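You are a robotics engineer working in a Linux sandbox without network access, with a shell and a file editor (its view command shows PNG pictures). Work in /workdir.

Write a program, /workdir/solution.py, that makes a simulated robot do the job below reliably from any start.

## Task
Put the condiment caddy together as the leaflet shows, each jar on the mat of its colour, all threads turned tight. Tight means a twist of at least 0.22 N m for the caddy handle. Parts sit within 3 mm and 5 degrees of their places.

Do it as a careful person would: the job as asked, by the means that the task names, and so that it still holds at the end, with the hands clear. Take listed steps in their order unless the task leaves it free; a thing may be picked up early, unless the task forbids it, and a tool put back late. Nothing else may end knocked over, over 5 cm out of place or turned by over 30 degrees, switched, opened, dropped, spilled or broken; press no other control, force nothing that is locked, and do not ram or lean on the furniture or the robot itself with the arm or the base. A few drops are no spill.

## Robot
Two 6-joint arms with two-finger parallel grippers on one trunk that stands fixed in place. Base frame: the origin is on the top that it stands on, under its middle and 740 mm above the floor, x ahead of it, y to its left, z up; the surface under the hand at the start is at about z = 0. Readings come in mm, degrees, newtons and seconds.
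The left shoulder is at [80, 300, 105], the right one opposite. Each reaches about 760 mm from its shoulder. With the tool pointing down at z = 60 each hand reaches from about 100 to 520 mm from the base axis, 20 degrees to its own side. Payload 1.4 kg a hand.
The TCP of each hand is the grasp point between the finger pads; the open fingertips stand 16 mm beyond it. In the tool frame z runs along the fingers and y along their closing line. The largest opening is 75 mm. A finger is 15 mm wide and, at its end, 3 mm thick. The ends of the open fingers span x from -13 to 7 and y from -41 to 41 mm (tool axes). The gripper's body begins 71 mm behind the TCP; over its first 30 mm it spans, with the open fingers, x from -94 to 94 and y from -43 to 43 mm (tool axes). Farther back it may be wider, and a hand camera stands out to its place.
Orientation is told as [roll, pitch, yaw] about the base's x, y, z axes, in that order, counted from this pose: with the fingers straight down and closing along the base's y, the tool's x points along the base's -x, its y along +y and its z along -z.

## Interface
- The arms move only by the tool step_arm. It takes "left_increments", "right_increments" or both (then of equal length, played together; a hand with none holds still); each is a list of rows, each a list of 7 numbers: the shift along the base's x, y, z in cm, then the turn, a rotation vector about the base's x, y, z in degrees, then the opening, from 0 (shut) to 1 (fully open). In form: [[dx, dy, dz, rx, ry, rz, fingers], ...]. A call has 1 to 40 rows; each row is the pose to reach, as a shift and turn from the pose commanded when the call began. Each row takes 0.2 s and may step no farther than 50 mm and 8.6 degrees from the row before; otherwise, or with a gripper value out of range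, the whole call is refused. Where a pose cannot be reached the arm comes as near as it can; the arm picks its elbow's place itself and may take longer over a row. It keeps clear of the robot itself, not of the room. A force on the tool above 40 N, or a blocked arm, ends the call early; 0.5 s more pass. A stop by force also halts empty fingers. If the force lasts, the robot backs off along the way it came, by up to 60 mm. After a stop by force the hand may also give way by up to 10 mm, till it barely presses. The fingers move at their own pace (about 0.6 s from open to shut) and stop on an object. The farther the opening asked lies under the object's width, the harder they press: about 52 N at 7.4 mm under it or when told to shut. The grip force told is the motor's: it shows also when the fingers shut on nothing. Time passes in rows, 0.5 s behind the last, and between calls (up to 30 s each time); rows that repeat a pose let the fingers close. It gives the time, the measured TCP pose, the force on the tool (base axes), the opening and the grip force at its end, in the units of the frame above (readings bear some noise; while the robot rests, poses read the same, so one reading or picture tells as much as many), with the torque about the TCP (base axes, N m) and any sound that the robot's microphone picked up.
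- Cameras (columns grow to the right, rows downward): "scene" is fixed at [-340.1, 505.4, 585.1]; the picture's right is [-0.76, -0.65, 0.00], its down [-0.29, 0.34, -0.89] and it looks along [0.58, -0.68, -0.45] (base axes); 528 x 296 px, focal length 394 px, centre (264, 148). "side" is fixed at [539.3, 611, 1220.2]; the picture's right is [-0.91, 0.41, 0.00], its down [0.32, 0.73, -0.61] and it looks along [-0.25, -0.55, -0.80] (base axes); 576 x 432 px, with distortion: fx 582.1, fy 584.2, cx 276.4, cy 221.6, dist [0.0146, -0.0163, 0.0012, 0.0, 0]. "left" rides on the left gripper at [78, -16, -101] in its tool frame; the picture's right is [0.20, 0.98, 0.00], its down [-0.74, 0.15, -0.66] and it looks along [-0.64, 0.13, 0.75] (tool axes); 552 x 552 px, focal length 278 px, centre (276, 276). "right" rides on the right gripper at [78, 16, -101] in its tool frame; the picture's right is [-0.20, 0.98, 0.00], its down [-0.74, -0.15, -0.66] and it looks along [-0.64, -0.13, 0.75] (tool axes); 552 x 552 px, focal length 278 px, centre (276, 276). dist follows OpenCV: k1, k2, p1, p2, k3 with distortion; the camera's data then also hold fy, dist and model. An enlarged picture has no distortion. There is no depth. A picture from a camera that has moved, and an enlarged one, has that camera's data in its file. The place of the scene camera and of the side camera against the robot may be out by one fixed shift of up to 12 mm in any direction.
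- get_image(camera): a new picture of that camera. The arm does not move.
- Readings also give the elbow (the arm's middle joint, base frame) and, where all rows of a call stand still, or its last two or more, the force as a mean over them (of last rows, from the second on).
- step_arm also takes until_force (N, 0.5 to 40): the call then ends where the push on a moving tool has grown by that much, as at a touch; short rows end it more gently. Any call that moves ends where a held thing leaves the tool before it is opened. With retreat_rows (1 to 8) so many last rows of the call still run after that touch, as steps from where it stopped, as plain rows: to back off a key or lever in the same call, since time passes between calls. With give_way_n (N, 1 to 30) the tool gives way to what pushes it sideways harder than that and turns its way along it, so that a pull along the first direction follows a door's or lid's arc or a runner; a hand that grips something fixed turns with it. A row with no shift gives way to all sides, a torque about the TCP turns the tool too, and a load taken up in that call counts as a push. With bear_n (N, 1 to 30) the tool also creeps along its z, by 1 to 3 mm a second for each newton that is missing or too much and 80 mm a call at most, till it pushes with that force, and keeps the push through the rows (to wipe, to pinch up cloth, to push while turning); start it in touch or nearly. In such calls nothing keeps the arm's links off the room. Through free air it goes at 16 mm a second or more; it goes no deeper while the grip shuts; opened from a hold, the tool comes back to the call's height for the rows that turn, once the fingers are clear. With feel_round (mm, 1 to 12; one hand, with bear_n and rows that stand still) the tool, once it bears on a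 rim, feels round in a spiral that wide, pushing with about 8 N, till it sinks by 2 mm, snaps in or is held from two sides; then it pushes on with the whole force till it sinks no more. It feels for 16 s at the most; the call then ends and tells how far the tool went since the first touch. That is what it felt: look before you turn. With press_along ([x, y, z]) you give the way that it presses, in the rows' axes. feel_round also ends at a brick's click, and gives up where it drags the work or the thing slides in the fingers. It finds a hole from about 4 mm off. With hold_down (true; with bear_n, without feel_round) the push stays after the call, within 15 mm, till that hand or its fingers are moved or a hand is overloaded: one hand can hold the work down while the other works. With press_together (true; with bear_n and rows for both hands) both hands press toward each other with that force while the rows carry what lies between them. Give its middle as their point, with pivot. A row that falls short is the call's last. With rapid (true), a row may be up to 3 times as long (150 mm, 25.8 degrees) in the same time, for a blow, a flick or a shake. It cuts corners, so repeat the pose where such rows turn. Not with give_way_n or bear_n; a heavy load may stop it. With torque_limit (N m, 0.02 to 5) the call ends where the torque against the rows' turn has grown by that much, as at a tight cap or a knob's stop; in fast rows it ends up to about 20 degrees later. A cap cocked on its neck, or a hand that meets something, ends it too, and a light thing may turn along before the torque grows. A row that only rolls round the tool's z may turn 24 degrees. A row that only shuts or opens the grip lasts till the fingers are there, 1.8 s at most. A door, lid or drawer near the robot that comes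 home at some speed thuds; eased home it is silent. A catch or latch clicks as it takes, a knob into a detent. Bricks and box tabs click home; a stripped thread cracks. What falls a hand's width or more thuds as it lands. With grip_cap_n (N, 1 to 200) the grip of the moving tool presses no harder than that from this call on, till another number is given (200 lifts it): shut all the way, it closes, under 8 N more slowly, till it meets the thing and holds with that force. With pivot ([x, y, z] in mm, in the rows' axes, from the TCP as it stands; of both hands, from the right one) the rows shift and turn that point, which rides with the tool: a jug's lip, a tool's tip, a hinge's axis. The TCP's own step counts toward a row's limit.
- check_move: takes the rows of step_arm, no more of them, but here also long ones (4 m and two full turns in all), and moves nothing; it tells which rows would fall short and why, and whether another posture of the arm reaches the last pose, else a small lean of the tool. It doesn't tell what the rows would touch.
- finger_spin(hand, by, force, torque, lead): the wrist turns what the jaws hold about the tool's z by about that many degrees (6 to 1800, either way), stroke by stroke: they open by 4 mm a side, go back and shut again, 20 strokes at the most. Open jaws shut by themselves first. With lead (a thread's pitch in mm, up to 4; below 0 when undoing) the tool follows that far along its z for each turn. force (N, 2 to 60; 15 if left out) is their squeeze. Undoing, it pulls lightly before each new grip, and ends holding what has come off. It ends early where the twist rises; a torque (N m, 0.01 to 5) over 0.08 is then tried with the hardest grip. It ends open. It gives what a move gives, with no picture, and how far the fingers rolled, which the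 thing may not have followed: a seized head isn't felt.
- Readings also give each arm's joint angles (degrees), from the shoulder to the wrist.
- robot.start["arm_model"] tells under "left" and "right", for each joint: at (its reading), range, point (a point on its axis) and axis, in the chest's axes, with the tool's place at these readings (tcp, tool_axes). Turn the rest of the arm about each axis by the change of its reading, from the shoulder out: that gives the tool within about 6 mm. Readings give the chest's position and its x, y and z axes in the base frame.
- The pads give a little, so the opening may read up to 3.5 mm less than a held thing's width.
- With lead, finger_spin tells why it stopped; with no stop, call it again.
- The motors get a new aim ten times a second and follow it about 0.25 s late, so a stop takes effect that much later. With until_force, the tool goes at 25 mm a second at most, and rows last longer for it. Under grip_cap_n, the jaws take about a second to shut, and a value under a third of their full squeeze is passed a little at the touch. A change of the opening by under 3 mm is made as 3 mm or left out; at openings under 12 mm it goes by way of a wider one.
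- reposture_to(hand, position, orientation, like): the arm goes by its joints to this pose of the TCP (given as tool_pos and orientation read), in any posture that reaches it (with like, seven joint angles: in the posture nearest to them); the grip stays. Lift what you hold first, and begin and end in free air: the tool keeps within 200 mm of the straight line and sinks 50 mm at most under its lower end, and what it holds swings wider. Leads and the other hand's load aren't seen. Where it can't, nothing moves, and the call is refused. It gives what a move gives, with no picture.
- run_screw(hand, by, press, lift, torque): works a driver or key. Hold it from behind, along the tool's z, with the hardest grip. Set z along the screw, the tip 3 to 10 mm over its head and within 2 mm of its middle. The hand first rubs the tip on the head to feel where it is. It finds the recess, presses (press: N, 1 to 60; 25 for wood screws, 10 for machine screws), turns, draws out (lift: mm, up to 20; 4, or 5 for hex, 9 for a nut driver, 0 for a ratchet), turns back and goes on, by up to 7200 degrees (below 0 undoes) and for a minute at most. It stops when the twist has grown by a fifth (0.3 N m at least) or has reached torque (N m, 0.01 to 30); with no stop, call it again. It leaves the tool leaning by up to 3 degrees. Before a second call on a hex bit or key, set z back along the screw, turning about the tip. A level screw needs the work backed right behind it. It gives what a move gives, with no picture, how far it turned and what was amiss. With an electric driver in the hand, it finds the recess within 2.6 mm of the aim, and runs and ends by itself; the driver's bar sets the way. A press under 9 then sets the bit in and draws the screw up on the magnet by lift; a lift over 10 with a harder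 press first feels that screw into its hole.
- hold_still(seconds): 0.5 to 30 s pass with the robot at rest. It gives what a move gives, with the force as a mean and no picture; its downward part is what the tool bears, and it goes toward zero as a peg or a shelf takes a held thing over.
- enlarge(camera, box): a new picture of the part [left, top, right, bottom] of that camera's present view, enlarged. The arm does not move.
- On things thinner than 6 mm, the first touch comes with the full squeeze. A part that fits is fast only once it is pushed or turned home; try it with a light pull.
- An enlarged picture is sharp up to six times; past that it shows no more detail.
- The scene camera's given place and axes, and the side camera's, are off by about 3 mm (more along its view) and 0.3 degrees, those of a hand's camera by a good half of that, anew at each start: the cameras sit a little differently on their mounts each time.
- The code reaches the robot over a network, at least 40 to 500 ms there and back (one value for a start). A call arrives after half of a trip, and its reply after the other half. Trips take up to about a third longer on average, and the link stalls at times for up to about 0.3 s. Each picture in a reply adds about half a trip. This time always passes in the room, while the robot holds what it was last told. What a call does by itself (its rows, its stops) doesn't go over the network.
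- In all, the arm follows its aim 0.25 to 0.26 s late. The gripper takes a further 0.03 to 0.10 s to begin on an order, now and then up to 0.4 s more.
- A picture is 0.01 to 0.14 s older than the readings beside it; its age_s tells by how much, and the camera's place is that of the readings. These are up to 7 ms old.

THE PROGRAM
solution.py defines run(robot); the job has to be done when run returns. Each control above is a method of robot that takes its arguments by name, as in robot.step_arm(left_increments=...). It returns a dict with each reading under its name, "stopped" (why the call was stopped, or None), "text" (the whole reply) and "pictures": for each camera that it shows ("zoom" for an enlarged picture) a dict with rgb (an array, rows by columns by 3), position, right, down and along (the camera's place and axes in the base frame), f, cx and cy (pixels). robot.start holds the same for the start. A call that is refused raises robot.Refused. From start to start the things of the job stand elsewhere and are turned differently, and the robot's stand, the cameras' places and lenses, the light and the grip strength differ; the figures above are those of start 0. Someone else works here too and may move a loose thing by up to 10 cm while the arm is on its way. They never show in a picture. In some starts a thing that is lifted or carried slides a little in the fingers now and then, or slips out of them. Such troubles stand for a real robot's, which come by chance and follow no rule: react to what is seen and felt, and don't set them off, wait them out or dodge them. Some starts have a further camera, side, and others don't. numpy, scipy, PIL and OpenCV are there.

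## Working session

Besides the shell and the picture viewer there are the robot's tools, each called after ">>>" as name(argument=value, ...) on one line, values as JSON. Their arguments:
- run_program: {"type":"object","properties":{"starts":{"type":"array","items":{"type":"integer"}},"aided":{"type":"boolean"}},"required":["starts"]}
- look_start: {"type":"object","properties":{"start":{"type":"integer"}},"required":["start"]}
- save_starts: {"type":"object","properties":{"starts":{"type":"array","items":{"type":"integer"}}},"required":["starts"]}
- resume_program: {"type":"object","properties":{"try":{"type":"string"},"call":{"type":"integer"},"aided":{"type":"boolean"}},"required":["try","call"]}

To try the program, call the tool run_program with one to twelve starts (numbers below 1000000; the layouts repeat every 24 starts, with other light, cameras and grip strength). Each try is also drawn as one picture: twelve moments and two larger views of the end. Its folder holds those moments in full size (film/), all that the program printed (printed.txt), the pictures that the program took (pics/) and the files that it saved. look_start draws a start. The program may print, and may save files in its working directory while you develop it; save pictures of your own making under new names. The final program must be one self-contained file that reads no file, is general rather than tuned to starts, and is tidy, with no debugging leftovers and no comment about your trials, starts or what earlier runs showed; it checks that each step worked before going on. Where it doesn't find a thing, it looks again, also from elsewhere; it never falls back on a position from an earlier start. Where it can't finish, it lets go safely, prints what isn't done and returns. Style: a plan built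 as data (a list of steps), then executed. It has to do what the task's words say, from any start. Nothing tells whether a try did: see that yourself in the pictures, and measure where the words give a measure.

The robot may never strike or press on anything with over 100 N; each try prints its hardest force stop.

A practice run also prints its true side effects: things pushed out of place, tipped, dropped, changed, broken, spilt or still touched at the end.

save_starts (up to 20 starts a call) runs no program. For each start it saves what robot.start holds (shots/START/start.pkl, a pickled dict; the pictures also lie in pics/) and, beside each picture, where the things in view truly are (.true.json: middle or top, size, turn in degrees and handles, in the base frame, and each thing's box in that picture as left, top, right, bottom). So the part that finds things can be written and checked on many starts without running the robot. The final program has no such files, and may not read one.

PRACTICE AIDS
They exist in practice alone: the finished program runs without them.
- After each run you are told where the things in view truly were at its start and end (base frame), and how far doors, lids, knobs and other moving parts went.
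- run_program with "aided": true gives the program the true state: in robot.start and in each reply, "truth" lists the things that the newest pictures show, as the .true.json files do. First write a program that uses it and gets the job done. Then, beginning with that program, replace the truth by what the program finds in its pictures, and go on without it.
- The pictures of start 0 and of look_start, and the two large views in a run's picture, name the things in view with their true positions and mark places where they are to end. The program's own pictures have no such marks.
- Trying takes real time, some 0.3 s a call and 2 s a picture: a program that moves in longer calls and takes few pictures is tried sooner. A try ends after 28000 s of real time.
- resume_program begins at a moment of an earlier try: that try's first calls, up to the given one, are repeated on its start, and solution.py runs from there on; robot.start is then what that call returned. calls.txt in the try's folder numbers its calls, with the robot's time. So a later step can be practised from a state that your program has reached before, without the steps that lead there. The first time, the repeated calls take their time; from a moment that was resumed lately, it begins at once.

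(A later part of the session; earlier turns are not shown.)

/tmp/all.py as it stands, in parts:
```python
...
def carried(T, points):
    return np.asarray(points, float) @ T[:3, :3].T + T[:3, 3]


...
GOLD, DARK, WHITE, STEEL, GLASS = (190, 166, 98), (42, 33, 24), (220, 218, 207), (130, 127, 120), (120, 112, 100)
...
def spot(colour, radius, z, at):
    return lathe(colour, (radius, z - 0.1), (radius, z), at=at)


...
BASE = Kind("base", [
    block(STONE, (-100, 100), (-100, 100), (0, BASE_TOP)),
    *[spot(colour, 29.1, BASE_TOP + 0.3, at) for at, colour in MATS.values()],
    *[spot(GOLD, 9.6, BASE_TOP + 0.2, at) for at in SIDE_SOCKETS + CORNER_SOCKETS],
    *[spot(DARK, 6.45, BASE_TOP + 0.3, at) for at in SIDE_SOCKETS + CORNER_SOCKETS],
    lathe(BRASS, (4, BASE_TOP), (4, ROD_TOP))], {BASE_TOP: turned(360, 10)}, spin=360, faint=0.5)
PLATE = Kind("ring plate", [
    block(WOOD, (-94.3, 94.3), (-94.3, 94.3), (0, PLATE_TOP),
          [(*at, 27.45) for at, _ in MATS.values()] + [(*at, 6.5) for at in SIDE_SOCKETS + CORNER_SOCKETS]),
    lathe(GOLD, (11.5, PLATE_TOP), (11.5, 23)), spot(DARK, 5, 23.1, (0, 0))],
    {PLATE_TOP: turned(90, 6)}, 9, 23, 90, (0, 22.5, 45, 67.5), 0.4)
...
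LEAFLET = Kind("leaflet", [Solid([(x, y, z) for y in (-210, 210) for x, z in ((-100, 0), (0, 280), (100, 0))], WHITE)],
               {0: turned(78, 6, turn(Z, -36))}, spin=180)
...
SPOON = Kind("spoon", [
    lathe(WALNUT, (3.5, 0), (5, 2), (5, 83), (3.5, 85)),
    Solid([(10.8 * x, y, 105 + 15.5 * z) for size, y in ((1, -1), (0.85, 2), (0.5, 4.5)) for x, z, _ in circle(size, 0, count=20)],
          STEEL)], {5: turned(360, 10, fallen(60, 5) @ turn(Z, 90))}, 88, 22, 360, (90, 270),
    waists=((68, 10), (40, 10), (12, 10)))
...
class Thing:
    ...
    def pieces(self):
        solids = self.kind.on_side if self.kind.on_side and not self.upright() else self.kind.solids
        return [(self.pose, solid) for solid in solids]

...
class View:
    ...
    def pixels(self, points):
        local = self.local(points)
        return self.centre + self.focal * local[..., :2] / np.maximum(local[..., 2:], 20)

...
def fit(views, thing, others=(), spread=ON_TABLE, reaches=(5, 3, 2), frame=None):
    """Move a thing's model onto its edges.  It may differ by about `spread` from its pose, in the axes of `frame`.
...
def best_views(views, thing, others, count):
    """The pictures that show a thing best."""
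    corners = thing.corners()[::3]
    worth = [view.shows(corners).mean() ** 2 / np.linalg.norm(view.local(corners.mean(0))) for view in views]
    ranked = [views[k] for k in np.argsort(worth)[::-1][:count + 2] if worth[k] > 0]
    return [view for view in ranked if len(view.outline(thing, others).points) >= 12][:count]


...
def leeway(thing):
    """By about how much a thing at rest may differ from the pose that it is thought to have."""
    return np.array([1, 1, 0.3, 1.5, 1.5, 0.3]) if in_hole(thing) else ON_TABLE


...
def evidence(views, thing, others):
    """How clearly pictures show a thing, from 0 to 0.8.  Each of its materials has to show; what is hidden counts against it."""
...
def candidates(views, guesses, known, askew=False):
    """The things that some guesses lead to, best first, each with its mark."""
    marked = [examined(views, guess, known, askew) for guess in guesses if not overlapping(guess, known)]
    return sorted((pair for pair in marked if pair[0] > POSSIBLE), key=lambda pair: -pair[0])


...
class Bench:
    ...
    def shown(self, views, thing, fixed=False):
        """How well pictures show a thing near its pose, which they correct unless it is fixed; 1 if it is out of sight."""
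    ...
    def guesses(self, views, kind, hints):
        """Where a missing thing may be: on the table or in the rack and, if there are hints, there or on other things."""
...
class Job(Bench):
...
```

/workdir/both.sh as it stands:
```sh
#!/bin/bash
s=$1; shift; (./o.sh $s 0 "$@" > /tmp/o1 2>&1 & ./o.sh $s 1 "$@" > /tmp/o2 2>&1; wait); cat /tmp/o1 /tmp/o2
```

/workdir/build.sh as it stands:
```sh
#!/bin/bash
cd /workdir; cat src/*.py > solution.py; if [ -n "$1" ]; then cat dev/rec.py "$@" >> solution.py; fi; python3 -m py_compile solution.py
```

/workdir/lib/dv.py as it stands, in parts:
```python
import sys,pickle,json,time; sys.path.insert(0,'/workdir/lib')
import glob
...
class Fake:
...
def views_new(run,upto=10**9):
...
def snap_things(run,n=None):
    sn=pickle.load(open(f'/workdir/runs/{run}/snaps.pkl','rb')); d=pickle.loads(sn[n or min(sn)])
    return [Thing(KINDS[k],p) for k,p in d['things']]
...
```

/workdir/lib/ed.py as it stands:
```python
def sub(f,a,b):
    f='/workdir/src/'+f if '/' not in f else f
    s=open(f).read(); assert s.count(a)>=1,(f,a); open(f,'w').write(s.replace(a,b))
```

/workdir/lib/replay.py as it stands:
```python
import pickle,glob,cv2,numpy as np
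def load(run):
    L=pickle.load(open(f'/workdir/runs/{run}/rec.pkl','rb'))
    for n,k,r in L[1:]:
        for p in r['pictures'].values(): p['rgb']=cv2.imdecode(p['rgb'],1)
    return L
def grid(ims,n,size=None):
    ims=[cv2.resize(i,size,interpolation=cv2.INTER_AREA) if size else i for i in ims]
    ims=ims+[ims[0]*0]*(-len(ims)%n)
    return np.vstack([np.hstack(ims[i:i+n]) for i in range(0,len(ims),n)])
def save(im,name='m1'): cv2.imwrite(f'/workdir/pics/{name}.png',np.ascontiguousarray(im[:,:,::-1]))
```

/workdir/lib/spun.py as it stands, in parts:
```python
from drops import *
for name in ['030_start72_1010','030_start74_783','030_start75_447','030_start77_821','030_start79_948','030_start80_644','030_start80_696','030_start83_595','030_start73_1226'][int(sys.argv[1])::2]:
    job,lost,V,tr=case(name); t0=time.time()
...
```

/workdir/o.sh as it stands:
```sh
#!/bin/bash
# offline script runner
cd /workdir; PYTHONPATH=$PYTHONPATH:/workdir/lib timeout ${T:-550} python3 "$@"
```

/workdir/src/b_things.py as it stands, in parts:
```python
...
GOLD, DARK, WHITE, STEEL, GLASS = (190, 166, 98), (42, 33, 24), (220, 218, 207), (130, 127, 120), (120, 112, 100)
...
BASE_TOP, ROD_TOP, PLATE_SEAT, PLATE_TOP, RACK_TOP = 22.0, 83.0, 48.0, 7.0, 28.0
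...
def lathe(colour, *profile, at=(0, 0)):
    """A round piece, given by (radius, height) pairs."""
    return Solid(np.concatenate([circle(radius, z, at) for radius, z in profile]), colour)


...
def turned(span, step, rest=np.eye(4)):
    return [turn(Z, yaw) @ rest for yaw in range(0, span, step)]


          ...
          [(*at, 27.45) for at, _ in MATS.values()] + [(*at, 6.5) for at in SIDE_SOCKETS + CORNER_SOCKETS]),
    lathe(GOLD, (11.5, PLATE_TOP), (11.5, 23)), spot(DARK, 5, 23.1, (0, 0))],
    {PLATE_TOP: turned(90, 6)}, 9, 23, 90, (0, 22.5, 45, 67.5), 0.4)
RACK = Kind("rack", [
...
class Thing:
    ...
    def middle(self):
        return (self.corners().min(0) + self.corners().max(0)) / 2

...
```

View /workdir/pics/m1.png

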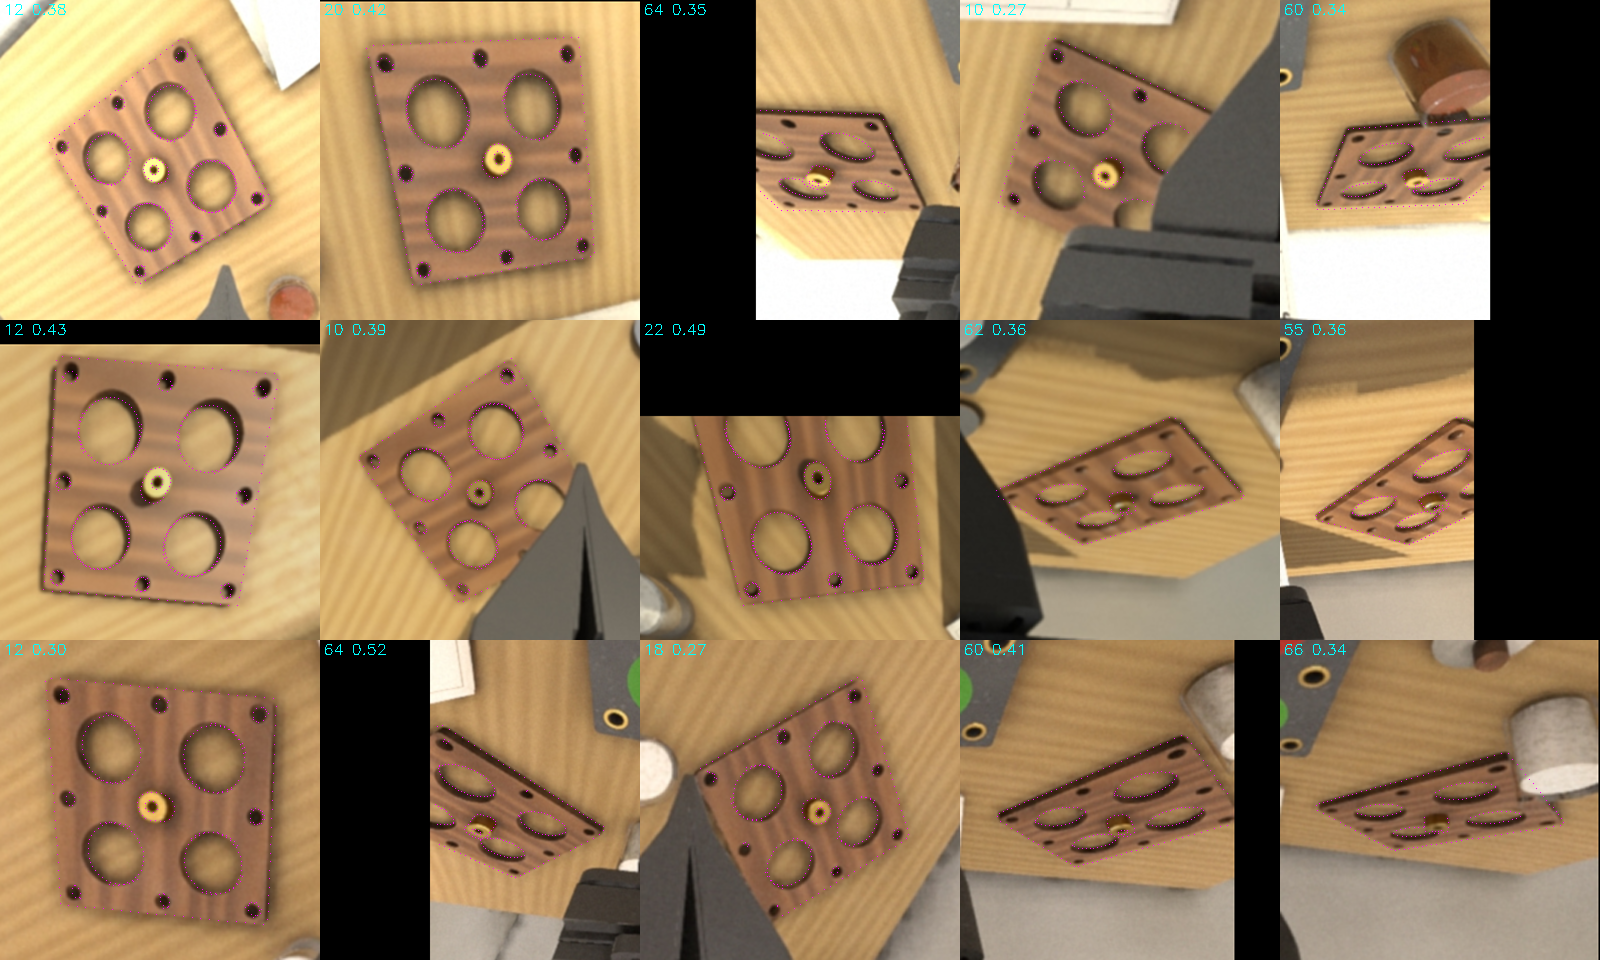

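```bash
cd /workdir && cat > /tmp/a.py <<'E'
from dv import *
def shares(views,thing,others):
    colours=[s.colour for _,s in thing.pieces() if s.colour]; shown, expected = collections.Counter(), collections.Counter(); off=collections.defaultdict(list)
    for view in views:
        seen = Thing(thing.kind, fit([view], thing, others, np.minimum(leeway(thing), 1.5), (3, 2)).pose)
        outline = view.outline(seen, others)
        for owner in view.outline(seen).owners: expected[colours[owner]] += 0.25
        if len(outline.points):
            edges, clearness = view.edges(outline, seen.pose, 2); d=edges - view.pixels(carried(seen.pose, outline.points))
            near = np.linalg.norm(d, axis=1) < 1.6
            for owner, mark,o in zip(outline.owners, clearness * near,(d*outline.normals).sum(1)):
                shown[colours[owner]] += mark; expected[colours[owner]] += 1; off[colours[owner]].append(o)
    return ' '.join('%s %.2f/%d (%.1f)'%(c[0],(shown[c]+.5)/(n+2),n,np.mean(off[c] or [0])) for c,n in expected.items())
for run in ('032_start129','032_start123','032_start126','031_start96','030_start79','032_start120','032_start124','032_start131'):
    arms,V,L=views_new(run,71); th=snap_things(run); V=V[:32]
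    p=[t for t in th if t.kind is PLATE][0]; others=[t for t in th if t.kind in (BASE,LEAFLET)]
    vs=best_views(V,p,others,5); print(run,'%.2f'%evidence(vs,p,others),shares(vs,p,others))
    for r in (4.2,3.5):
        k=replace(PLATE,solids=PLATE.solids[:2]+[spot(DARK,r,23.1,(0,0))]); print('   ',r,'%.2f'%evidence(vs,Thing(k,p.pose),others),shares(vs,Thing(k,p.pose),others))
E
./o.sh /tmp/a.py
```

```text
032_start129 0.35 138 0.70/1880 (0.0) 190 0.67/131 (-0.6) 42 0.09/50 (-0.9)
    4.2 0.37 138 0.70/1880 (0.0) 190 0.67/131 (-0.6) 42 0.11/50 (-0.5)
    3.5 0.36 138 0.70/1880 (0.0) 190 0.67/131 (-0.6) 42 0.10/50 (-0.2)
032_start123 0.42 138 0.59/2150 (0.9) 190 0.68/140 (-0.6) 42 0.18/51 (-0.8)
    4.2 0.45 138 0.59/2150 (0.9) 190 0.68/140 (-0.6) 42 0.22/48 (-0.4)
    3.5 0.44 138 0.59/2150 (0.9) 190 0.68/140 (-0.6) 42 0.21/47 (-0.3)
032_start126 0.36 138 0.73/1678 (0.0) 190 0.74/121 (-0.5) 42 0.09/45 (-0.6)
    4.2 0.39 138 0.73/1678 (0.0) 190 0.73/121 (-0.5) 42 0.11/45 (-0.6)
    3.5 0.42 138 0.73/1678 (0.0) 190 0.73/121 (-0.5) 42 0.14/45 (-0.7)
031_start96 0.45 138 0.72/2428 (-0.0) 190 0.66/135 (-0.6) 42 0.19/51 (-0.5)
    4.2 0.45 138 0.72/2428 (-0.0) 190 0.66/135 (-0.6) 42 0.19/50 (0.1)
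    3.5 0.44 138 0.72/2428 (-0.0) 190 0.66/135 (-0.6) 42 0.18/50 (0.4)
030_start79 0.51 138 0.69/2216 (-0.0) 190 0.70/143 (-0.6) 42 0.27/51 (-0.5)
    4.2 0.51 138 0.69/2216 (-0.0) 190 0.70/143 (-0.6) 42 0.27/50 (0.0)
    3.5 0.50 138 0.70/2215 (-0.0) 190 0.70/143 (-0.6) 42 0.26/50 (0.3)
032_start120 0.62 138 0.78/2412 (0.1) 190 0.71/135 (-0.6) 42 0.44/51 (-0.5)
    4.2 0.63 138 0.78/2412 (0.1) 190 0.70/135 (-0.6) 42 0.45/50 (0.0)
    3.5 0.64 138 0.78/2412 (0.1) 190 0.72/135 (-0.6) 42 0.46/50 (0.4)
032_start124 0.73 138 0.78/2290 (-0.1) 190 0.75/152 (-0.6) 42 0.66/53 (-0.5)
    4.2 0.74 138 0.78/2290 (-0.1) 190 0.74/152 (-0.6) 42 0.71/50 (0.1)
    3.5 0.75 138 0.78/2288 (-0.1) 190 0.74/152 (-0.6) 42 0.72/50 (0.5)
032_start131 0.62 138 0.75/2798 (-0.2) 190 0.71/137 (-0.6) 42 0.44/55 (-0.6)
    4.2 0.62 138 0.75/2800 (-0.2) 190 0.70/137 (-0.6) 42 0.45/52 (0.1)
    3.5 0.62 138 0.75/2798 (-0.2) 190 0.70/137 (-0.6) 42 0.45/50 (0.6)
```

```bash
cd /workdir && python3 - <<'E'
import sys; sys.path.insert(0,'/workdir/lib')
from ed import sub
sub('b_things.py',"""    lathe(GOLD, (11.5, PLATE_TOP), (11.5, 23)), spot(DARK, 5, 23.1, (0, 0))],
    {PLATE_TOP: turned(90, 6)}, 9, 23, 90, (0, 22.5, 45, 67.5), 0.4)""","""    lathe(GOLD, (11.5, PLATE_TOP), (11.5, 23))], {PLATE_TOP: turned(90, 6)}, 9, 23, 90, (0, 22.5, 45, 67.5), 0.4, 0.5)""")
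E
cat > /tmp/a.py <<'E'
from dv import *
st=pickle.load(open('/workdir/shots/0/start.pkl','rb'))
for run in [r.split('/')[-1] for r in sorted(glob.glob('/workdir/runs/03[012]_*'))][int(sys.argv[1])::2]:
    arms,V,L=views_new(run,71); th=snap_things(run); V=V[:32]
    j=Job(Fake(st)); j.things=[t for t in th if t.kind in (BASE,LEAFLET)]
    R=candidates(V,j.guesses(V,PLATE,()),j.things); print(run,['%.2f %s'%(m,t.middle().round()) for m,t in R[:3]],flush=True)
E
./both.sh /tmp/a.py; cat lib/find2.py
```

```text
030_start72 ['0.69 [492.  64.  11.]']
030_start74 ['0.68 [512. 486.  12.]']
030_start77 ['0.69 [450. 113.  11.]']
030_start80 ['0.67 [315. 134.  14.]']
031_start101 ['0.65 [449. 112.  12.]']
031_start96 ['0.65 [492.  62.  13.]']
032_start120 ['0.70 [492.  64.  12.]']
032_start124 ['0.72 [462. 188.  13.]']
032_start126 ['0.70 [529. 576.  12.]']
032_start130 ['0.68 [444. 170.  14.]']
030_start73 ['0.72 [396. 389.  13.]']
030_start75 ['0.67 [483. 299.  12.]']
030_start79 ['0.66 [503.  41.  12.]']
030_start83 ['0.70 [415. 122.  12.]']
031_start106 ['0.64 [444. 170.  14.]']
031_start99 ['0.67 [483. 299.  12.]']
032_start123 ['0.55 [484. 300.  11.]']
032_start125 ['0.70 [450. 113.  11.]']
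032_start129 ['0.64 [523. 470.  12.]']
032_start131 ['0.68 [414. 122.  12.]']
from drops import *
def run(name):
    job,lost,V,tr=case(name); kind=lost.kind; t0=time.time()
    if KF and KF not in kind.name: return
    V=V[:9]
    hints=[lost]+[Thing(kind,job.caddy[0].pose@p.seat) for p in PLAN if p.kind is kind and all(apart(job.caddy[0].pose@p.seat,t.pose)>10 for t in job.caddy if t.kind is kind)][:1]
    G=job.guesses(V,kind,hints); t1=time.time()
    R=candidates(V,G,job.things,True); out=[]; seen=[]
    for m,t in R:
        if all(np.linalg.norm(t.middle()-s)>5 for s in seen):
            seen.append(t.middle()); out.append(('T' if tr and np.linalg.norm(t.middle()-tr['centre'])<6 else 'f')+'%.2f'%m+str(t.middle().round().astype(int))+'l%d'%lean(t.pose))
    print(name[4:],kind.name[:5],tr and (tr['tilt'],tr['centre']),len(V),'v %.0f+%.0fs'%(t1-t0,time.time()-t1),*out[:3],flush=True)
if __name__=='__main__':
    KF=sys.argv[2]
    N=[n for n in names() if any(a in n for a in sys.argv[3:])]
    for n in N[int(sys.argv[1])::2]: run(n)
```

```bash
cd /workdir && for r in runs/03[012]_*; do echo -n "${r:5} "; awk '/CARRY/{exit} /cand (pillar|handle|lid|spoon) 32 v/{printf "%s:", $3; for(i=4;i<=NF;i++) if($i ~ /^0\.[0-9][0-9]\[/){printf " %s", substr($i,3,2)}; printf " | "} END{print $1}' $r/log.txt; done
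```

```text
030_start72 spoon: 60 58 57 49 | handle: 65 | lid: 75 75 73 69 25 | pillar: 74 73 65 63 45 33 | [70]
030_start73 spoon: 60 52 44 35 | handle: 71 | lid: 75 75 75 74 | pillar: 72 72 70 67 47 38 | [77]
030_start74 spoon: 61 56 50 49 | handle: 72 29 | lid: 75 75 75 75 | pillar: 74 74 70 69 45 44 | [70]
030_start75 spoon: 58 56 50 45 | handle: 72 | lid: 75 75 75 74 | pillar: 74 74 66 63 47 33 | [77]
030_start77 spoon: 59 54 52 34 | handle: 62 | lid: 75 75 75 74 | pillar: 67 66 61 56 52 39 | [84]
030_start79 spoon: 60 51 49 47 | handle: 69 26 | lid: 75 75 74 73 35 | pillar: 73 69 69 63 52 47 | [70]
030_start80 spoon: 58 51 46 42 | handle: 70 | lid: 75 75 68 66 | pillar: 72 71 66 66 42 39 | [77]
030_start83 spoon: 56 48 47 42 | handle: 59 | lid: 75 75 75 74 32 31 | pillar: 75 68 62 54 48 40 | [132]
031_start101 spoon: 59 50 48 33 26 | handle: 63 27 | lid: 75 75 75 74 29 | pillar: 71 70 69 64 45 31 | [77]
031_start106 spoon: 54 51 45 45 | handle: 71 | lid: 75 75 75 66 | pillar: 68 67 66 57 35 32 | [77]
031_start96 spoon: 62 57 54 48 | handle: 69 | lid: 75 75 73 70 25 25 | pillar: 73 73 69 60 55 48 | [76]
031_start99 spoon: 54 52 51 46 | handle: 71 | lid: 75 75 75 74 | pillar: 75 75 67 57 46 33 | [83]
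032_start120 spoon: 62 60 57 48 25 | handle: 67 | lid: 75 75 73 70 27 | pillar: 73 70 65 52 51 50 | [77]
032_start123 spoon: 56 56 52 44 | handle: 73 | lid: 75 75 75 71 | pillar: 75 75 64 62 49 32 | [76]
032_start124 spoon: 56 47 46 42 | handle: 67 | lid: 75 75 75 70 34 26 | pillar: 75 67 66 63 38 30 | [125]
032_start125 spoon: 58 53 48 35 | handle: 62 | lid: 75 75 75 74 | pillar: 68 67 65 59 42 | [77]
032_start126 spoon: 61 60 55 50 | handle: 70 | lid: 75 75 75 75 | pillar: 70 66 63 61 38 36 | [129]
032_start129 spoon: 59 55 54 53 | handle: 71 | lid: 75 75 75 73 46 31 | pillar: 72 72 69 68 55 41 | [76]
032_start130 spoon: 55 52 47 43 | handle: 71 | lid: 75 75 75 74 | pillar: 74 65 64 58 36 34 | [77]
032_start131 spoon: 54 46 44 38 | handle: 41 | lid: 75 75 75 74 36 33 | pillar: 75 67 64 55 54 42 | pillar: | [132]
```

```bash
cd /workdir && for r in 032_start124 032_start131 030_start83; do echo == $r; awk '/CARRY/{exit} /cand pillar|stock|cand .* (35|23) v/' runs/$r/log.txt | cut -c1-190; done
```

```text
== 032_start124
[70] cand pillar 32 v 20 g 14s 0.75[ 185 -217   21] l0 0.67[ 464 -515   22] l0 0.66[ 488 -460   22] l0 0.63[ 364 -583   22] l0 0.38[ 180 -226   10] l89 0.30[ 495 -466    9] l89
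[77] cand green jar 35 v 1 g 1s 0.35[ 133 -156   37] l0
[83] cand red jar 35 v 1 g 1s 0.40[ 233 -304   36] l0
[83] stock 32 views; missing ['green jar', 'red jar'] gone []
[125] stock 20 views; missing [] gone []
== 032_start131
[70] cand pillar 32 v 20 g 13s 0.75[ 409 -352   22] l0 0.67[ 164 -413   23] l0 0.64[ 449 -646   22] l0 0.55[ 285 -644   21] l0 0.54[ 163 -426   10] l89 0.42[ 415 -363   10] l89
[77] cand spoon 35 v 1 g 1s 0.53[ 388 -537   68] l0
[84] cand pillar 35 v 1 g 1s 0.50[ 284 -645   22] l0
[84] cand pillar 32 v 1 g 0s
[84] stock 32 views; missing ['pillar'] gone []
[126] cand pillar 20 v 14 g 5s 0.53[ 286 -638   22] l0 0.35[ 283 -653    9] l89
[132] cand pillar 23 v 2 g 2s 0.60[ 284 -645   22] l0 0.27[ 281 -656    9] l89
[132] stock 20 views; missing [] gone []
== 030_start83
[70] cand pillar 32 v 20 g 15s 0.75[ 406 -353   22] l0 0.68[ 164 -413   23] l0 0.62[ 449 -645   22] l0 0.54[ 284 -644   22] l0 0.48[ 163 -427   10] l90 0.40[ 416 -363   10] l89
[77] cand pillar 35 v 1 g 1s 0.48[ 284 -645   22] l0
[77] stock 32 views; missing ['pillar'] gone []
[119] cand pillar 20 v 14 g 9s 0.49[ 287 -637   22] l0 0.32[ 282 -653    9] l90 0.26[111 537  22] l0
[125] cand pillar 23 v 2 g 2s 0.56[ 284 -645   22] l0 0.30[ 281 -653    9] l89
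[132] cand pillar 23 v 1 g 1s
[132] stock 20 views; missing ['pillar'] gone []
```

```bash
cd /workdir && cat > /tmp/s3.py <<'E'
SEED=7
CHANCE=lambda step: 0.45 if step.kind is SPOON else 0.0
E
./build.sh dev/stress.py /tmp/s3.py
```

```text
(no output)
```

>>> run_program(starts=[126,145,146,148,151,152], aided=true)

```text
start 126: the program ran to its end; ended at 1746 s after 765 calls; force stops 0; side effects: none; picture: runs/033_start126/film.png
truly, at the start (base frame, mm): caddy base middle [330.0, 273.0, 42.0], turned -82.0 degrees; ring plate middle [528.0, 576.0, 12.0], turned 145.0 degrees; brass pillar middle [265.0, 33.0, 22.0], turned -2.0 degrees; condiment spoon middle [440.0, 67.0, 69.0], turned -90.0 degrees; chilli flake jar middle [74.0, 96.0, 35.0], turned -99.0 degrees; jar lid middle [237.0, -296.0, 15.0], turned 144.0 degrees; brass pillar middle [338.0, -239.0, 22.0], turned -29.0 degrees; condiment spoon middle [440.0, 25.0, 69.0], turned -90.0 degrees; sugar jar middle [344.0, 537.0, 35.0], turned 155.0 degrees; jar lid middle [281.0, 440.0, 15.0], turned -9.0 degrees; brass pillar middle [170.0, -182.0, 22.0], turned -56.0 degrees; condiment spoon middle [440.0, -17.0, 69.0], turned -90.0 degrees; fish sauce jar middle [224.0, 670.0, 35.0], turned -25.0 degrees; jar lid middle [139.0, 455.0, 15.0], turned -59.0 degrees; brass pillar middle [440.0, -162.0, 22.0], turned 114.0 degrees; condiment spoon middle [440.0, -59.0, 69.0], turned -90.0 degrees
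truly, at the end (base frame, mm): caddy base middle [330.0, 273.0, 42.0], turned -82.0 degrees; ring plate middle [330.0, 273.0, 59.0], turned 97.0 degrees; brass pillar middle [340.0, 192.0, 35.0], turned 21.0 degrees; condiment spoon middle [423.0, 203.0, 72.0], turned -82.0 degrees; chilli flake jar middle [280.0, 310.0, 57.0], turned -47.0 degrees; jar lid middle [293.0, 222.0, 100.0], turned -118.0 degrees; brass pillar middle [249.0, 262.0, 35.0], turned 68.0 degrees; condiment spoon middle [259.0, 180.0, 72.0], turned -80.0 degrees; sugar jar middle [293.0, 223.0, 57.0], turned 86.0 degrees; jar lid middle [367.0, 321.0, 100.0], turned -31.0 degrees; brass pillar middle [411.0, 284.0, 35.0], turned 12.0 degrees; condiment spoon middle [239.0, 343.0, 72.0], turned -83.0 degrees; fish sauce jar middle [378.0, 234.0, 57.0], turned -92.0 degrees; jar lid middle [281.0, 310.0, 100.0], turned -127.0 degrees; brass pillar middle [319.0, 355.0, 35.0], turned 136.0 degrees; condiment spoon middle [401.0, 365.0, 72.0], turned -82.0 degrees
[765] END real 2705 calls 1276 cpu 776 sim 1746

start 145: the program ran to its end; ended at 4069 s after 1325 calls; force stops 0; side effects: none; picture: runs/033_start145/film.png
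truly, at the start (base frame, mm): caddy base middle [370.0, -55.0, 42.0], turned 76.0 degrees; ring plate middle [393.0, 389.0, 12.0], turned 3.0 degrees; brass pillar middle [242.0, -227.0, 22.0], turned 155.0 degrees; condiment spoon middle [404.0, -220.0, 69.0], turned -90.0 degrees; chilli flake jar middle [485.0, -423.0, 35.0], turned -65.0 degrees; jar lid middle [115.0, -140.0, 15.0], turned -85.0 degrees; brass pillar middle [165.0, -255.0, 22.0], turned -97.0 degrees; condiment spoon middle [404.0, -262.0, 69.0], turned -90.0 degrees; sugar jar middle [286.0, 178.0, 35.0], turned -146.0 degrees; jar lid middle [128.0, 126.0, 15.0], turned -72.0 degrees; brass pillar middle [321.0, -474.0, 22.0], turned -140.0 degrees; condiment spoon middle [404.0, -304.0, 69.0], turned -90.0 degrees; fish sauce jar middle [122.0, 21.0, 35.0], turned 46.0 degrees; jar lid middle [420.0, 143.0, 15.0], turned -154.0 degrees; brass pillar middle [463.0, -244.0, 22.0], turned 107.0 degrees; condiment spoon middle [404.0, -346.0, 69.0], turned -90.0 degrees
truly, at the end (base frame, mm): caddy base middle [370.0, -55.0, 42.0], turned 76.0 degrees; ring plate middle [370.0, -55.0, 60.0], turned -104.0 degrees; brass pillar middle [291.0, -35.0, 35.0], turned -175.0 degrees; condiment spoon middle [302.0, -234.0, 21.0], turned -90.0 degrees; chilli flake jar middle [400.0, -109.0, 57.0], turned -97.0 degrees; jar lid middle [423.0, -25.0, 100.0], turned -99.0 degrees; brass pillar middle [449.0, -75.0, 35.0], turned -53.0 degrees; condiment spoon middle [404.0, -262.0, 69.0], turned -90.0 degrees; sugar jar middle [422.0, -24.0, 57.0], turned -161.0 degrees; jar lid middle [401.0, -110.0, 100.0], turned -136.0 degrees; brass pillar middle [390.0, 24.0, 35.0], turned -65.0 degrees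; condiment spoon middle [404.0, -304.0, 69.0], turned -90.0 degrees; fish sauce jar middle [337.0, -1.0, 57.0], turned 77.0 degrees; jar lid middle [337.0, -2.0, 100.0], turned -169.0 degrees; brass pillar middle [350.0, -134.0, 35.0], turned 42.0 degrees; condiment spoon middle [404.0, -346.0, 69.0], turned -90.0 degrees
[846] FAILED spoon 1
[1324] FAILED spoon 2
[1325] END real 7177 calls 2343 cpu 3882 sim 4069

start 146: the program ran to its end; ended at 2985 s after 1079 calls; force stops 0; side effects: none; picture: runs/033_start146/film.png
truly, at the start (base frame, mm): caddy base middle [315.0, 155.0, 42.0], turned -90.0 degrees; ring plate middle [509.0, 486.0, 12.0], turned 37.0 degrees; brass pillar middle [344.0, 289.0, 22.0], turned 118.0 degrees; condiment spoon middle [404.0, -20.0, 69.0], turned -90.0 degrees; chilli flake jar middle [185.0, -89.0, 35.0], turned -80.0 degrees; jar lid middle [347.0, -273.0, 15.0], turned 167.0 degrees; brass pillar middle [453.0, -179.0, 22.0], turned -156.0 degrees; condiment spoon middle [404.0, -62.0, 69.0], turned -90.0 degrees; sugar jar middle [262.0, 3.0, 35.0], turned 174.0 degrees; jar lid middle [305.0, 423.0, 15.0], turned -25.0 degrees; brass pillar middle [451.0, 34.0, 22.0], turned -146.0 degrees; condiment spoon middle [404.0, -104.0, 69.0], turned -90.0 degrees; fish sauce jar middle [210.0, 396.0, 35.0], turned 131.0 degrees; jar lid middle [140.0, 575.0, 15.0], turned -133.0 degrees; brass pillar middle [226.0, -331.0, 22.0], turned -169.0 degrees; condiment spoon middle [404.0, -146.0, 69.0], turned -90.0 degrees
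truly, at the end (base frame, mm): caddy base middle [315.0, 155.0, 42.0], turned -90.0 degrees; ring plate middle [314.0, 156.0, 59.0], turned -90.0 degrees; brass pillar middle [397.0, 155.0, 35.0], turned 87.0 degrees; condiment spoon middle [397.0, 73.0, 72.0], turned -93.0 degrees; chilli flake jar middle [270.0, 200.0, 57.0], turned -34.0 degrees; jar lid middle [271.0, 112.0, 100.0], turned -129.0 degrees; condiment spoon middle [397.0, 237.0, 72.0], turned -87.0 degrees; sugar jar middle [271.0, 111.0, 57.0], turned -169.0 degrees; jar lid middle [359.0, 111.0, 100.0], turned -85.0 degrees; brass pillar middle [315.0, 238.0, 35.0], turned -100.0 degrees; condiment spoon middle [233.0, 73.0, 72.0], turned -91.0 degrees; fish sauce jar middle [359.0, 111.0, 57.0], turned 30.0 degrees; jar lid middle [359.0, 200.0, 100.0], turned 135.0 degrees; brass pillar middle [315.0, 73.0, 35.0], turned -64.0 degrees; condiment spoon middle [231.0, 240.0, 72.0], turned -11.0 degrees; chilli vinegar jar middle [359.0, 199.0, 57.0], turned 79.0 degrees
[1079] END real 4762 calls 2080 cpu 1833 sim 2984

start 148: the program ran to its end; ended at 2063 s after 764 calls; force stops 0; side effects: none; picture: runs/033_start148/film.png
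truly, at the start (base frame, mm): caddy base middle [339.0, -117.0, 42.0], turned -84.0 degrees; ring plate middle [461.0, 188.0, 12.0], turned 18.0 degrees; brass pillar middle [488.0, -460.0, 22.0], turned -119.0 degrees; condiment spoon middle [407.0, -324.0, 69.0], turned -93.0 degrees; chilli flake jar middle [232.0, -304.0, 35.0], turned 38.0 degrees; jar lid middle [294.0, -577.0, 15.0], turned 65.0 degrees; brass pillar middle [364.0, -583.0, 22.0], turned 37.0 degrees; condiment spoon middle [405.0, -366.0, 69.0], turned -93.0 degrees; sugar jar middle [230.0, 78.0, 35.0], turned -177.0 degrees; jar lid middle [167.0, 179.0, 15.0], turned 143.0 degrees; brass pillar middle [464.0, -514.0, 22.0], turned 154.0 degrees; condiment spoon middle [402.0, -408.0, 69.0], turned -93.0 degrees; fish sauce jar middle [238.0, 402.0, 35.0], turned -160.0 degrees; jar lid middle [292.0, 265.0, 15.0], turned -5.0 degrees; brass pillar middle [186.0, -217.0, 22.0], turned 90.0 degrees; condiment spoon middle [400.0, -450.0, 69.0], turned -93.0 degrees
truly, at the end (base frame, mm): caddy base middle [339.0, -117.0, 42.0], turned -84.0 degrees; ring plate middle [338.0, -117.0, 59.0], turned 6.0 degrees; brass pillar middle [330.0, -36.0, 35.0], turned -68.0 degrees; condiment spoon middle [265.0, -208.0, 72.0], turned -84.0 degrees; chilli flake jar middle [289.0, -78.0, 57.0], turned 88.0 degrees; jar lid middle [384.0, -156.0, 100.0], turned 131.0 degrees; brass pillar middle [347.0, -198.0, 35.0], turned 103.0 degrees; condiment spoon middle [428.0, -190.0, 72.0], turned -85.0 degrees; sugar jar middle [297.0, -165.0, 57.0], turned 160.0 degrees; jar lid middle [298.0, -165.0, 100.0], turned 104.0 degrees; brass pillar middle [257.0, -125.0, 35.0], turned -135.0 degrees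; condiment spoon middle [406.0, -240.0, 5.0], turned 80.0 degrees; fish sauce jar middle [385.0, -157.0, 57.0], turned 41.0 degrees; jar lid middle [290.0, -79.0, 100.0], turned -44.0 degrees; brass pillar middle [420.0, -108.0, 35.0], turned 81.0 degrees; condiment spoon middle [411.0, -26.0, 72.0], turned -84.0 degrees
[662] FAILED spoon 4
[764] END real 4044 calls 1325 cpu 1842 sim 2063

start 151: the program ran to its end; ended at 206 s after 70 calls; force stops 0; side effects: none; picture: runs/033_start151/film.png
truly, at the start (base frame, mm): caddy base middle [294.0, -223.0, 42.0], turned -85.0 degrees; ring plate middle [503.0, 41.0, 12.0], turned 83.0 degrees; brass pillar middle [419.0, -674.0, 22.0], turned 94.0 degrees; condiment spoon middle [404.0, -420.0, 69.0], turned -90.0 degrees; chilli flake jar middle [184.0, -624.0, 35.0], turned -105.0 degrees; jar lid middle [489.0, -594.0, 15.0], turned 62.0 degrees; brass pillar middle [193.0, -411.0, 22.0], turned 161.0 degrees; condiment spoon middle [404.0, -462.0, 69.0], turned -90.0 degrees; sugar jar middle [455.0, -199.0, 35.0], turned 58.0 degrees; jar lid middle [346.0, 178.0, 15.0], turned 170.0 degrees; brass pillar middle [451.0, -495.0, 22.0], turned 167.0 degrees; condiment spoon middle [404.0, -504.0, 69.0], turned -90.0 degrees; fish sauce jar middle [338.0, 8.0, 35.0], turned -16.0 degrees; jar lid middle [112.0, -95.0, 15.0], turned -75.0 degrees; brass pillar middle [264.0, -663.0, 22.0], turned -86.0 degrees; condiment spoon middle [404.0, -546.0, 69.0], turned -90.0 degrees
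truly, at the end (base frame, mm): caddy base middle [294.0, -223.0, 42.0], turned -85.0 degrees; ring plate middle [503.0, 41.0, 12.0], turned 83.0 degrees; brass pillar middle [419.0, -674.0, 22.0], turned 94.0 degrees; condiment spoon middle [404.0, -420.0, 69.0], turned -90.0 degrees; chilli flake jar middle [184.0, -624.0, 35.0], turned -105.0 degrees; jar lid middle [489.0, -594.0, 15.0], turned 62.0 degrees; brass pillar middle [193.0, -411.0, 22.0], turned 161.0 degrees; condiment spoon middle [404.0, -462.0, 69.0], turned -90.0 degrees; sugar jar middle [455.0, -199.0, 35.0], turned 58.0 degrees; jar lid middle [346.0, 178.0, 15.0], turned 170.0 degrees; brass pillar middle [451.0, -495.0, 22.0], turned 167.0 degrees; condiment spoon middle [404.0, -504.0, 69.0], turned -90.0 degrees; fish sauce jar middle [338.0, 8.0, 35.0], turned -16.0 degrees; jar lid middle [112.0, -95.0, 15.0], turned -75.0 degrees; brass pillar middle [264.0, -663.0, 22.0], turned -86.0 degrees; condiment spoon middle [404.0, -546.0, 69.0], turned -90.0 degrees
[70] ful += self.look_for(self.survey(), hints)
                              ~~~~~~~~~~~^^
  File "solution.py", line 1351, in survey
    self.go(arm, postures[0])
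    ~~~~~~~^^^^^^^^^^^^^^^^^^
  File "solution.py", line 1331, in go
    arm.sweep(route(self.space(arm), posture), 30 if arm.load else 45)
              ~~~~~^^^^^^^^^^^^^^^^^^^^^^^^^^
  File "solution.py", line 1141, in route
    raise Trouble(f"the {arm.name} arm finds no clear way")
<run_path>.Trouble: the left arm finds no clear way

[70] END real 575 calls 103 cpu 173 sim 205

start 152: the program ran to its end; ended at 1344 s after 559 calls; force stops 0; side effects: none; picture: runs/033_start152/film.png
truly, at the start (base frame, mm): caddy base middle [315.0, -115.0, 42.0], turned -2.0 degrees; ring plate middle [315.0, 133.0, 12.0], turned 73.0 degrees; brass pillar middle [488.0, -251.0, 22.0], turned 76.0 degrees; condiment spoon middle [396.0, -265.0, 69.0], turned -87.0 degrees; chilli flake jar middle [234.0, -269.0, 35.0], turned 18.0 degrees; jar lid middle [186.0, -631.0, 15.0], turned 100.0 degrees; brass pillar middle [302.0, -418.0, 9.0], turned 92.0 degrees; condiment spoon middle [399.0, -307.0, 69.0], turned -87.0 degrees; sugar jar middle [106.0, 3.0, 35.0], turned 92.0 degrees; jar lid middle [307.0, 402.0, 15.0], turned -152.0 degrees; brass pillar middle [224.0, -465.0, 22.0], turned 52.0 degrees; condiment spoon middle [401.0, -349.0, 69.0], turned -87.0 degrees; fish sauce jar middle [48.0, 117.0, 35.0], turned -110.0 degrees; jar lid middle [224.0, 327.0, 15.0], turned -16.0 degrees; brass pillar middle [492.0, -495.0, 22.0], turned 151.0 degrees; condiment spoon middle [403.0, -391.0, 69.0], turned -87.0 degrees
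truly, at the end (base frame, mm): caddy base middle [315.0, -115.0, 42.0], turned -2.0 degrees; ring plate middle [315.0, -116.0, 59.0], turned 88.0 degrees; brass pillar middle [312.0, -197.0, 35.0], turned 14.0 degrees; condiment spoon middle [229.0, -195.0, 72.0], turned 177.0 degrees; chilli flake jar middle [269.0, -158.0, 57.0], turned 76.0 degrees; jar lid middle [359.0, -74.0, 100.0], turned -142.0 degrees; brass pillar middle [232.0, -112.0, 35.0], turned -151.0 degrees; condiment spoon middle [236.0, -30.0, 72.0], turned -2.0 degrees; sugar jar middle [356.0, -161.0, 57.0], turned 60.0 degrees; jar lid middle [269.0, -158.0, 100.0], turned 116.0 degrees; brass pillar middle [396.0, -119.0, 35.0], turned 126.0 degrees; condiment spoon middle [394.0, -201.0, 72.0], turned -3.0 degrees; fish sauce jar middle [360.0, -74.0, 57.0], turned -97.0 degrees; jar lid middle [356.0, -161.0, 100.0], turned -154.0 degrees; brass pillar middle [317.0, -34.0, 35.0], turned -165.0 degrees; condiment spoon middle [399.0, -37.0, 72.0], turned -9.0 degrees
[559] END real 1875 calls 972 cpu 478 sim 1344
```

```bash
cd /workdir; ls; ls src runs | head -80; wc -l src/*; tail -60 runs/033_start151/log.txt | cut -c1-260
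```

```text
__pycache__
bak
both.sh
build.sh
cal1.py
cal2.py
cal3.py
cases
dev
exp.py
jarcases.pkl
lib
o.sh
pics
runs
shots
solution.py
src
start0
tr.py
runs:
002_start1
003_start0
004_start0
005_start0
006_start1
006_start2
006_start4
006_start6
007_start0
008_start0
009_start7
010_start7
011_start0
011_start3
011_start7
011_start8
012_start0
013_start0
014_start0
014_start3
014_start8
015_start0
016_start0
017_start0
018_start0
019_start0
020_start0
021_start0
022_start0
022_start1
022_start10
022_start11
022_start2
022_start3
022_start4
022_start5
022_start6
022_start7
022_start8
022_start9
023_start1
023_start5
023_start7
023_start9
024_start9
025_start0
025_start10
025_start11
025_start4
025_start5
025_start6
025_start8
025_start9
026_start24
026_start25
026_start26
026_start27
026_start28
026_start30
026_start33
026_start34
027_start9
028_start9
029_start49
029_start50
029_start55
029_start56
029_start57
029_start59
030_start72
030_start73
030_start74
030_start75
030_start77
030_start79
030_start80
030_start83
031_start101
031_start106
  192 src/a_geometry.py
  181 src/b_things.py
  291 src/c_vision.py
  147 src/d_arm.py
  168 src/e_survey.py
  300 src/f_planning.py
  279 src/g_bench.py
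  378 src/h_job.py
 1936 total
[45] cand leaflet 20 v 7 g 3s 0.38[ 614 -297  140] l0
[45] cand rack 20 v 7 g 5s 0.65[ 380 -512   14] l0 0.42[ 380 -457   14] l0 0.26[ 380 -584   14] l0
[45] cand spoon 20 v 18 g 8s 0.61[ 404 -421   69] l0 0.59[ 403 -547   69] l0 0.57[ 403 -505   69] l0 0.54[ 404 -463   69] l0
[70] cand leaflet 32 v 7 g 3s 0.40[ 612 -294  142] l0 0.28[ 612 -407  141] l0
[70] cand ring plate 32 v 7 g 9s 0.70[503  41  12] l0
[70] cand rack 32 v 7 g 6s 0.61[ 380 -511   14] l0 0.29[ 380 -427   14] l0
[70] cand spoon 32 v 18 g 10s 0.59[ 404 -421   68] l0 0.55[ 404 -505   68] l0 0.53[ 404 -547   68] l0 0.51[ 404 -463   68] l0
[70] cand handle 32 v 14 g 10s 0.68[ 315 -695   18] l86 0.27[ 276 -756   18] l86 0.26[ 320 -667   18] l86
[70] cand lid 32 v 20 g 14s 0.75[111 -94  15] l0 0.75[347 178  16] l0 0.74[ 225 -781   15] l0 0.73[ 490 -596   14] l0
[70] cand green jar 32 v 7 g 3s 0.45[ 117 -508   37] l0 0.26[ 119 -497   35] l0
[70] cand brown jar 32 v 7 g 1s
[70] cand red jar 32 v 7 g 4s 0.41[ 182 -626   35] l0
[70] cand white jar 32 v 7 g 7s 0.50[ 461 -200   36] l0
[70] cand pillar 32 v 20 g 16s 0.71[ 192 -411   22] l0 0.63[ 419 -676   22] l0 0.63[ 451 -496   22] l0 0.61[ 262 -664   22] l0 0.52[ 191 -422   10] l89 0.41[ 263 -677    9] l90
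[70] stock 32 views; missing ['brown jar'] gone []
[70]    + leaflet [ 611.9 -294.3  141.6] 0 0 
[70]    + ring plate [502.9  41.2  12.4] 83 0 err [-0.1  0.2  0.4] tilt 0 yaw 0
[70]    + rack [ 380.1 -511.1   13.7] -90 0 
[70]    + spoon [ 403.9 -421.    68. ] -90 0 err [-0.1 -1.  -1. ] tilt 0 yaw -0
[70]    + spoon [ 403.9 -504.9   68. ] -90 0 err [-0.1 -0.9 -1. ] tilt 0 yaw -0
[70]    + spoon [ 403.8 -546.9   68.1] -90 0 err [-0.2 -0.9 -0.9] tilt 0 yaw -0
[70]    + spoon [ 404.  -462.8   68. ] -90 0 err [ 0.  -0.8 -1. ] tilt 0 yaw -0
[70]    + handle [ 315.4 -694.9   17.6] -90 87 
[70]    + lid [111.  -94.5  14.9] 0 0 err [-1.   0.5 -0.1] tilt 0
[70]    + lid [346.6 178.1  16. ] 0 0 err [0.6 0.1 1. ] tilt 0
[70]    + lid [ 225.1 -780.5   14.6] 0 0 err ?
[70]    + lid [ 489.7 -595.6   14.4] 0 0 err [ 0.7 -1.6 -0.6] tilt 0
[70]    + green jar [ 117.1 -507.7   36.7] 0 0 
[70]    + red jar [ 182.4 -625.5   35. ] 0 0 err [-1.6 -1.5  0. ] tilt 0
[70]    + white jar [ 461.2 -199.9   36.5] 0 0 err [ 6.2 -0.9  1.5] tilt 0
[70]    + pillar [ 192.1 -411.3   21.6] 0 0 err [-0.9 -0.3 -0.4] tilt 0
[70]    + pillar [ 418.7 -675.9   22.2] 0 0 err [-0.3 -1.9  0.2] tilt 0
[70]    + pillar [ 451.  -496.4   22. ] 0 0 err [-0.  -1.4  0. ] tilt 0
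[70]    + pillar [ 262.1 -664.1   21.7] 0 0 err [-1.9 -1.1 -0.3] tilt 0
[70] TROUBLE the left arm finds no clear way
[70] ful += self.look_for(self.survey(), hints)
                              ~~~~~~~~~~~^^
  File "solution.py", line 1351, in survey
    self.go(arm, postures[0])
    ~~~~~~~^^^^^^^^^^^^^^^^^^
  File "solution.py", line 1331, in go
    arm.sweep(route(self.space(arm), posture), 30 if arm.load else 45)
              ~~~~~^^^^^^^^^^^^^^^^^^^^^^^^^^
  File "solution.py", line 1141, in route
    raise Trouble(f"the {arm.name} arm finds no clear way")
<run_path>.Trouble: the left arm finds no clear way

[70] END real 575 calls 103 cpu 173 sim 205
```

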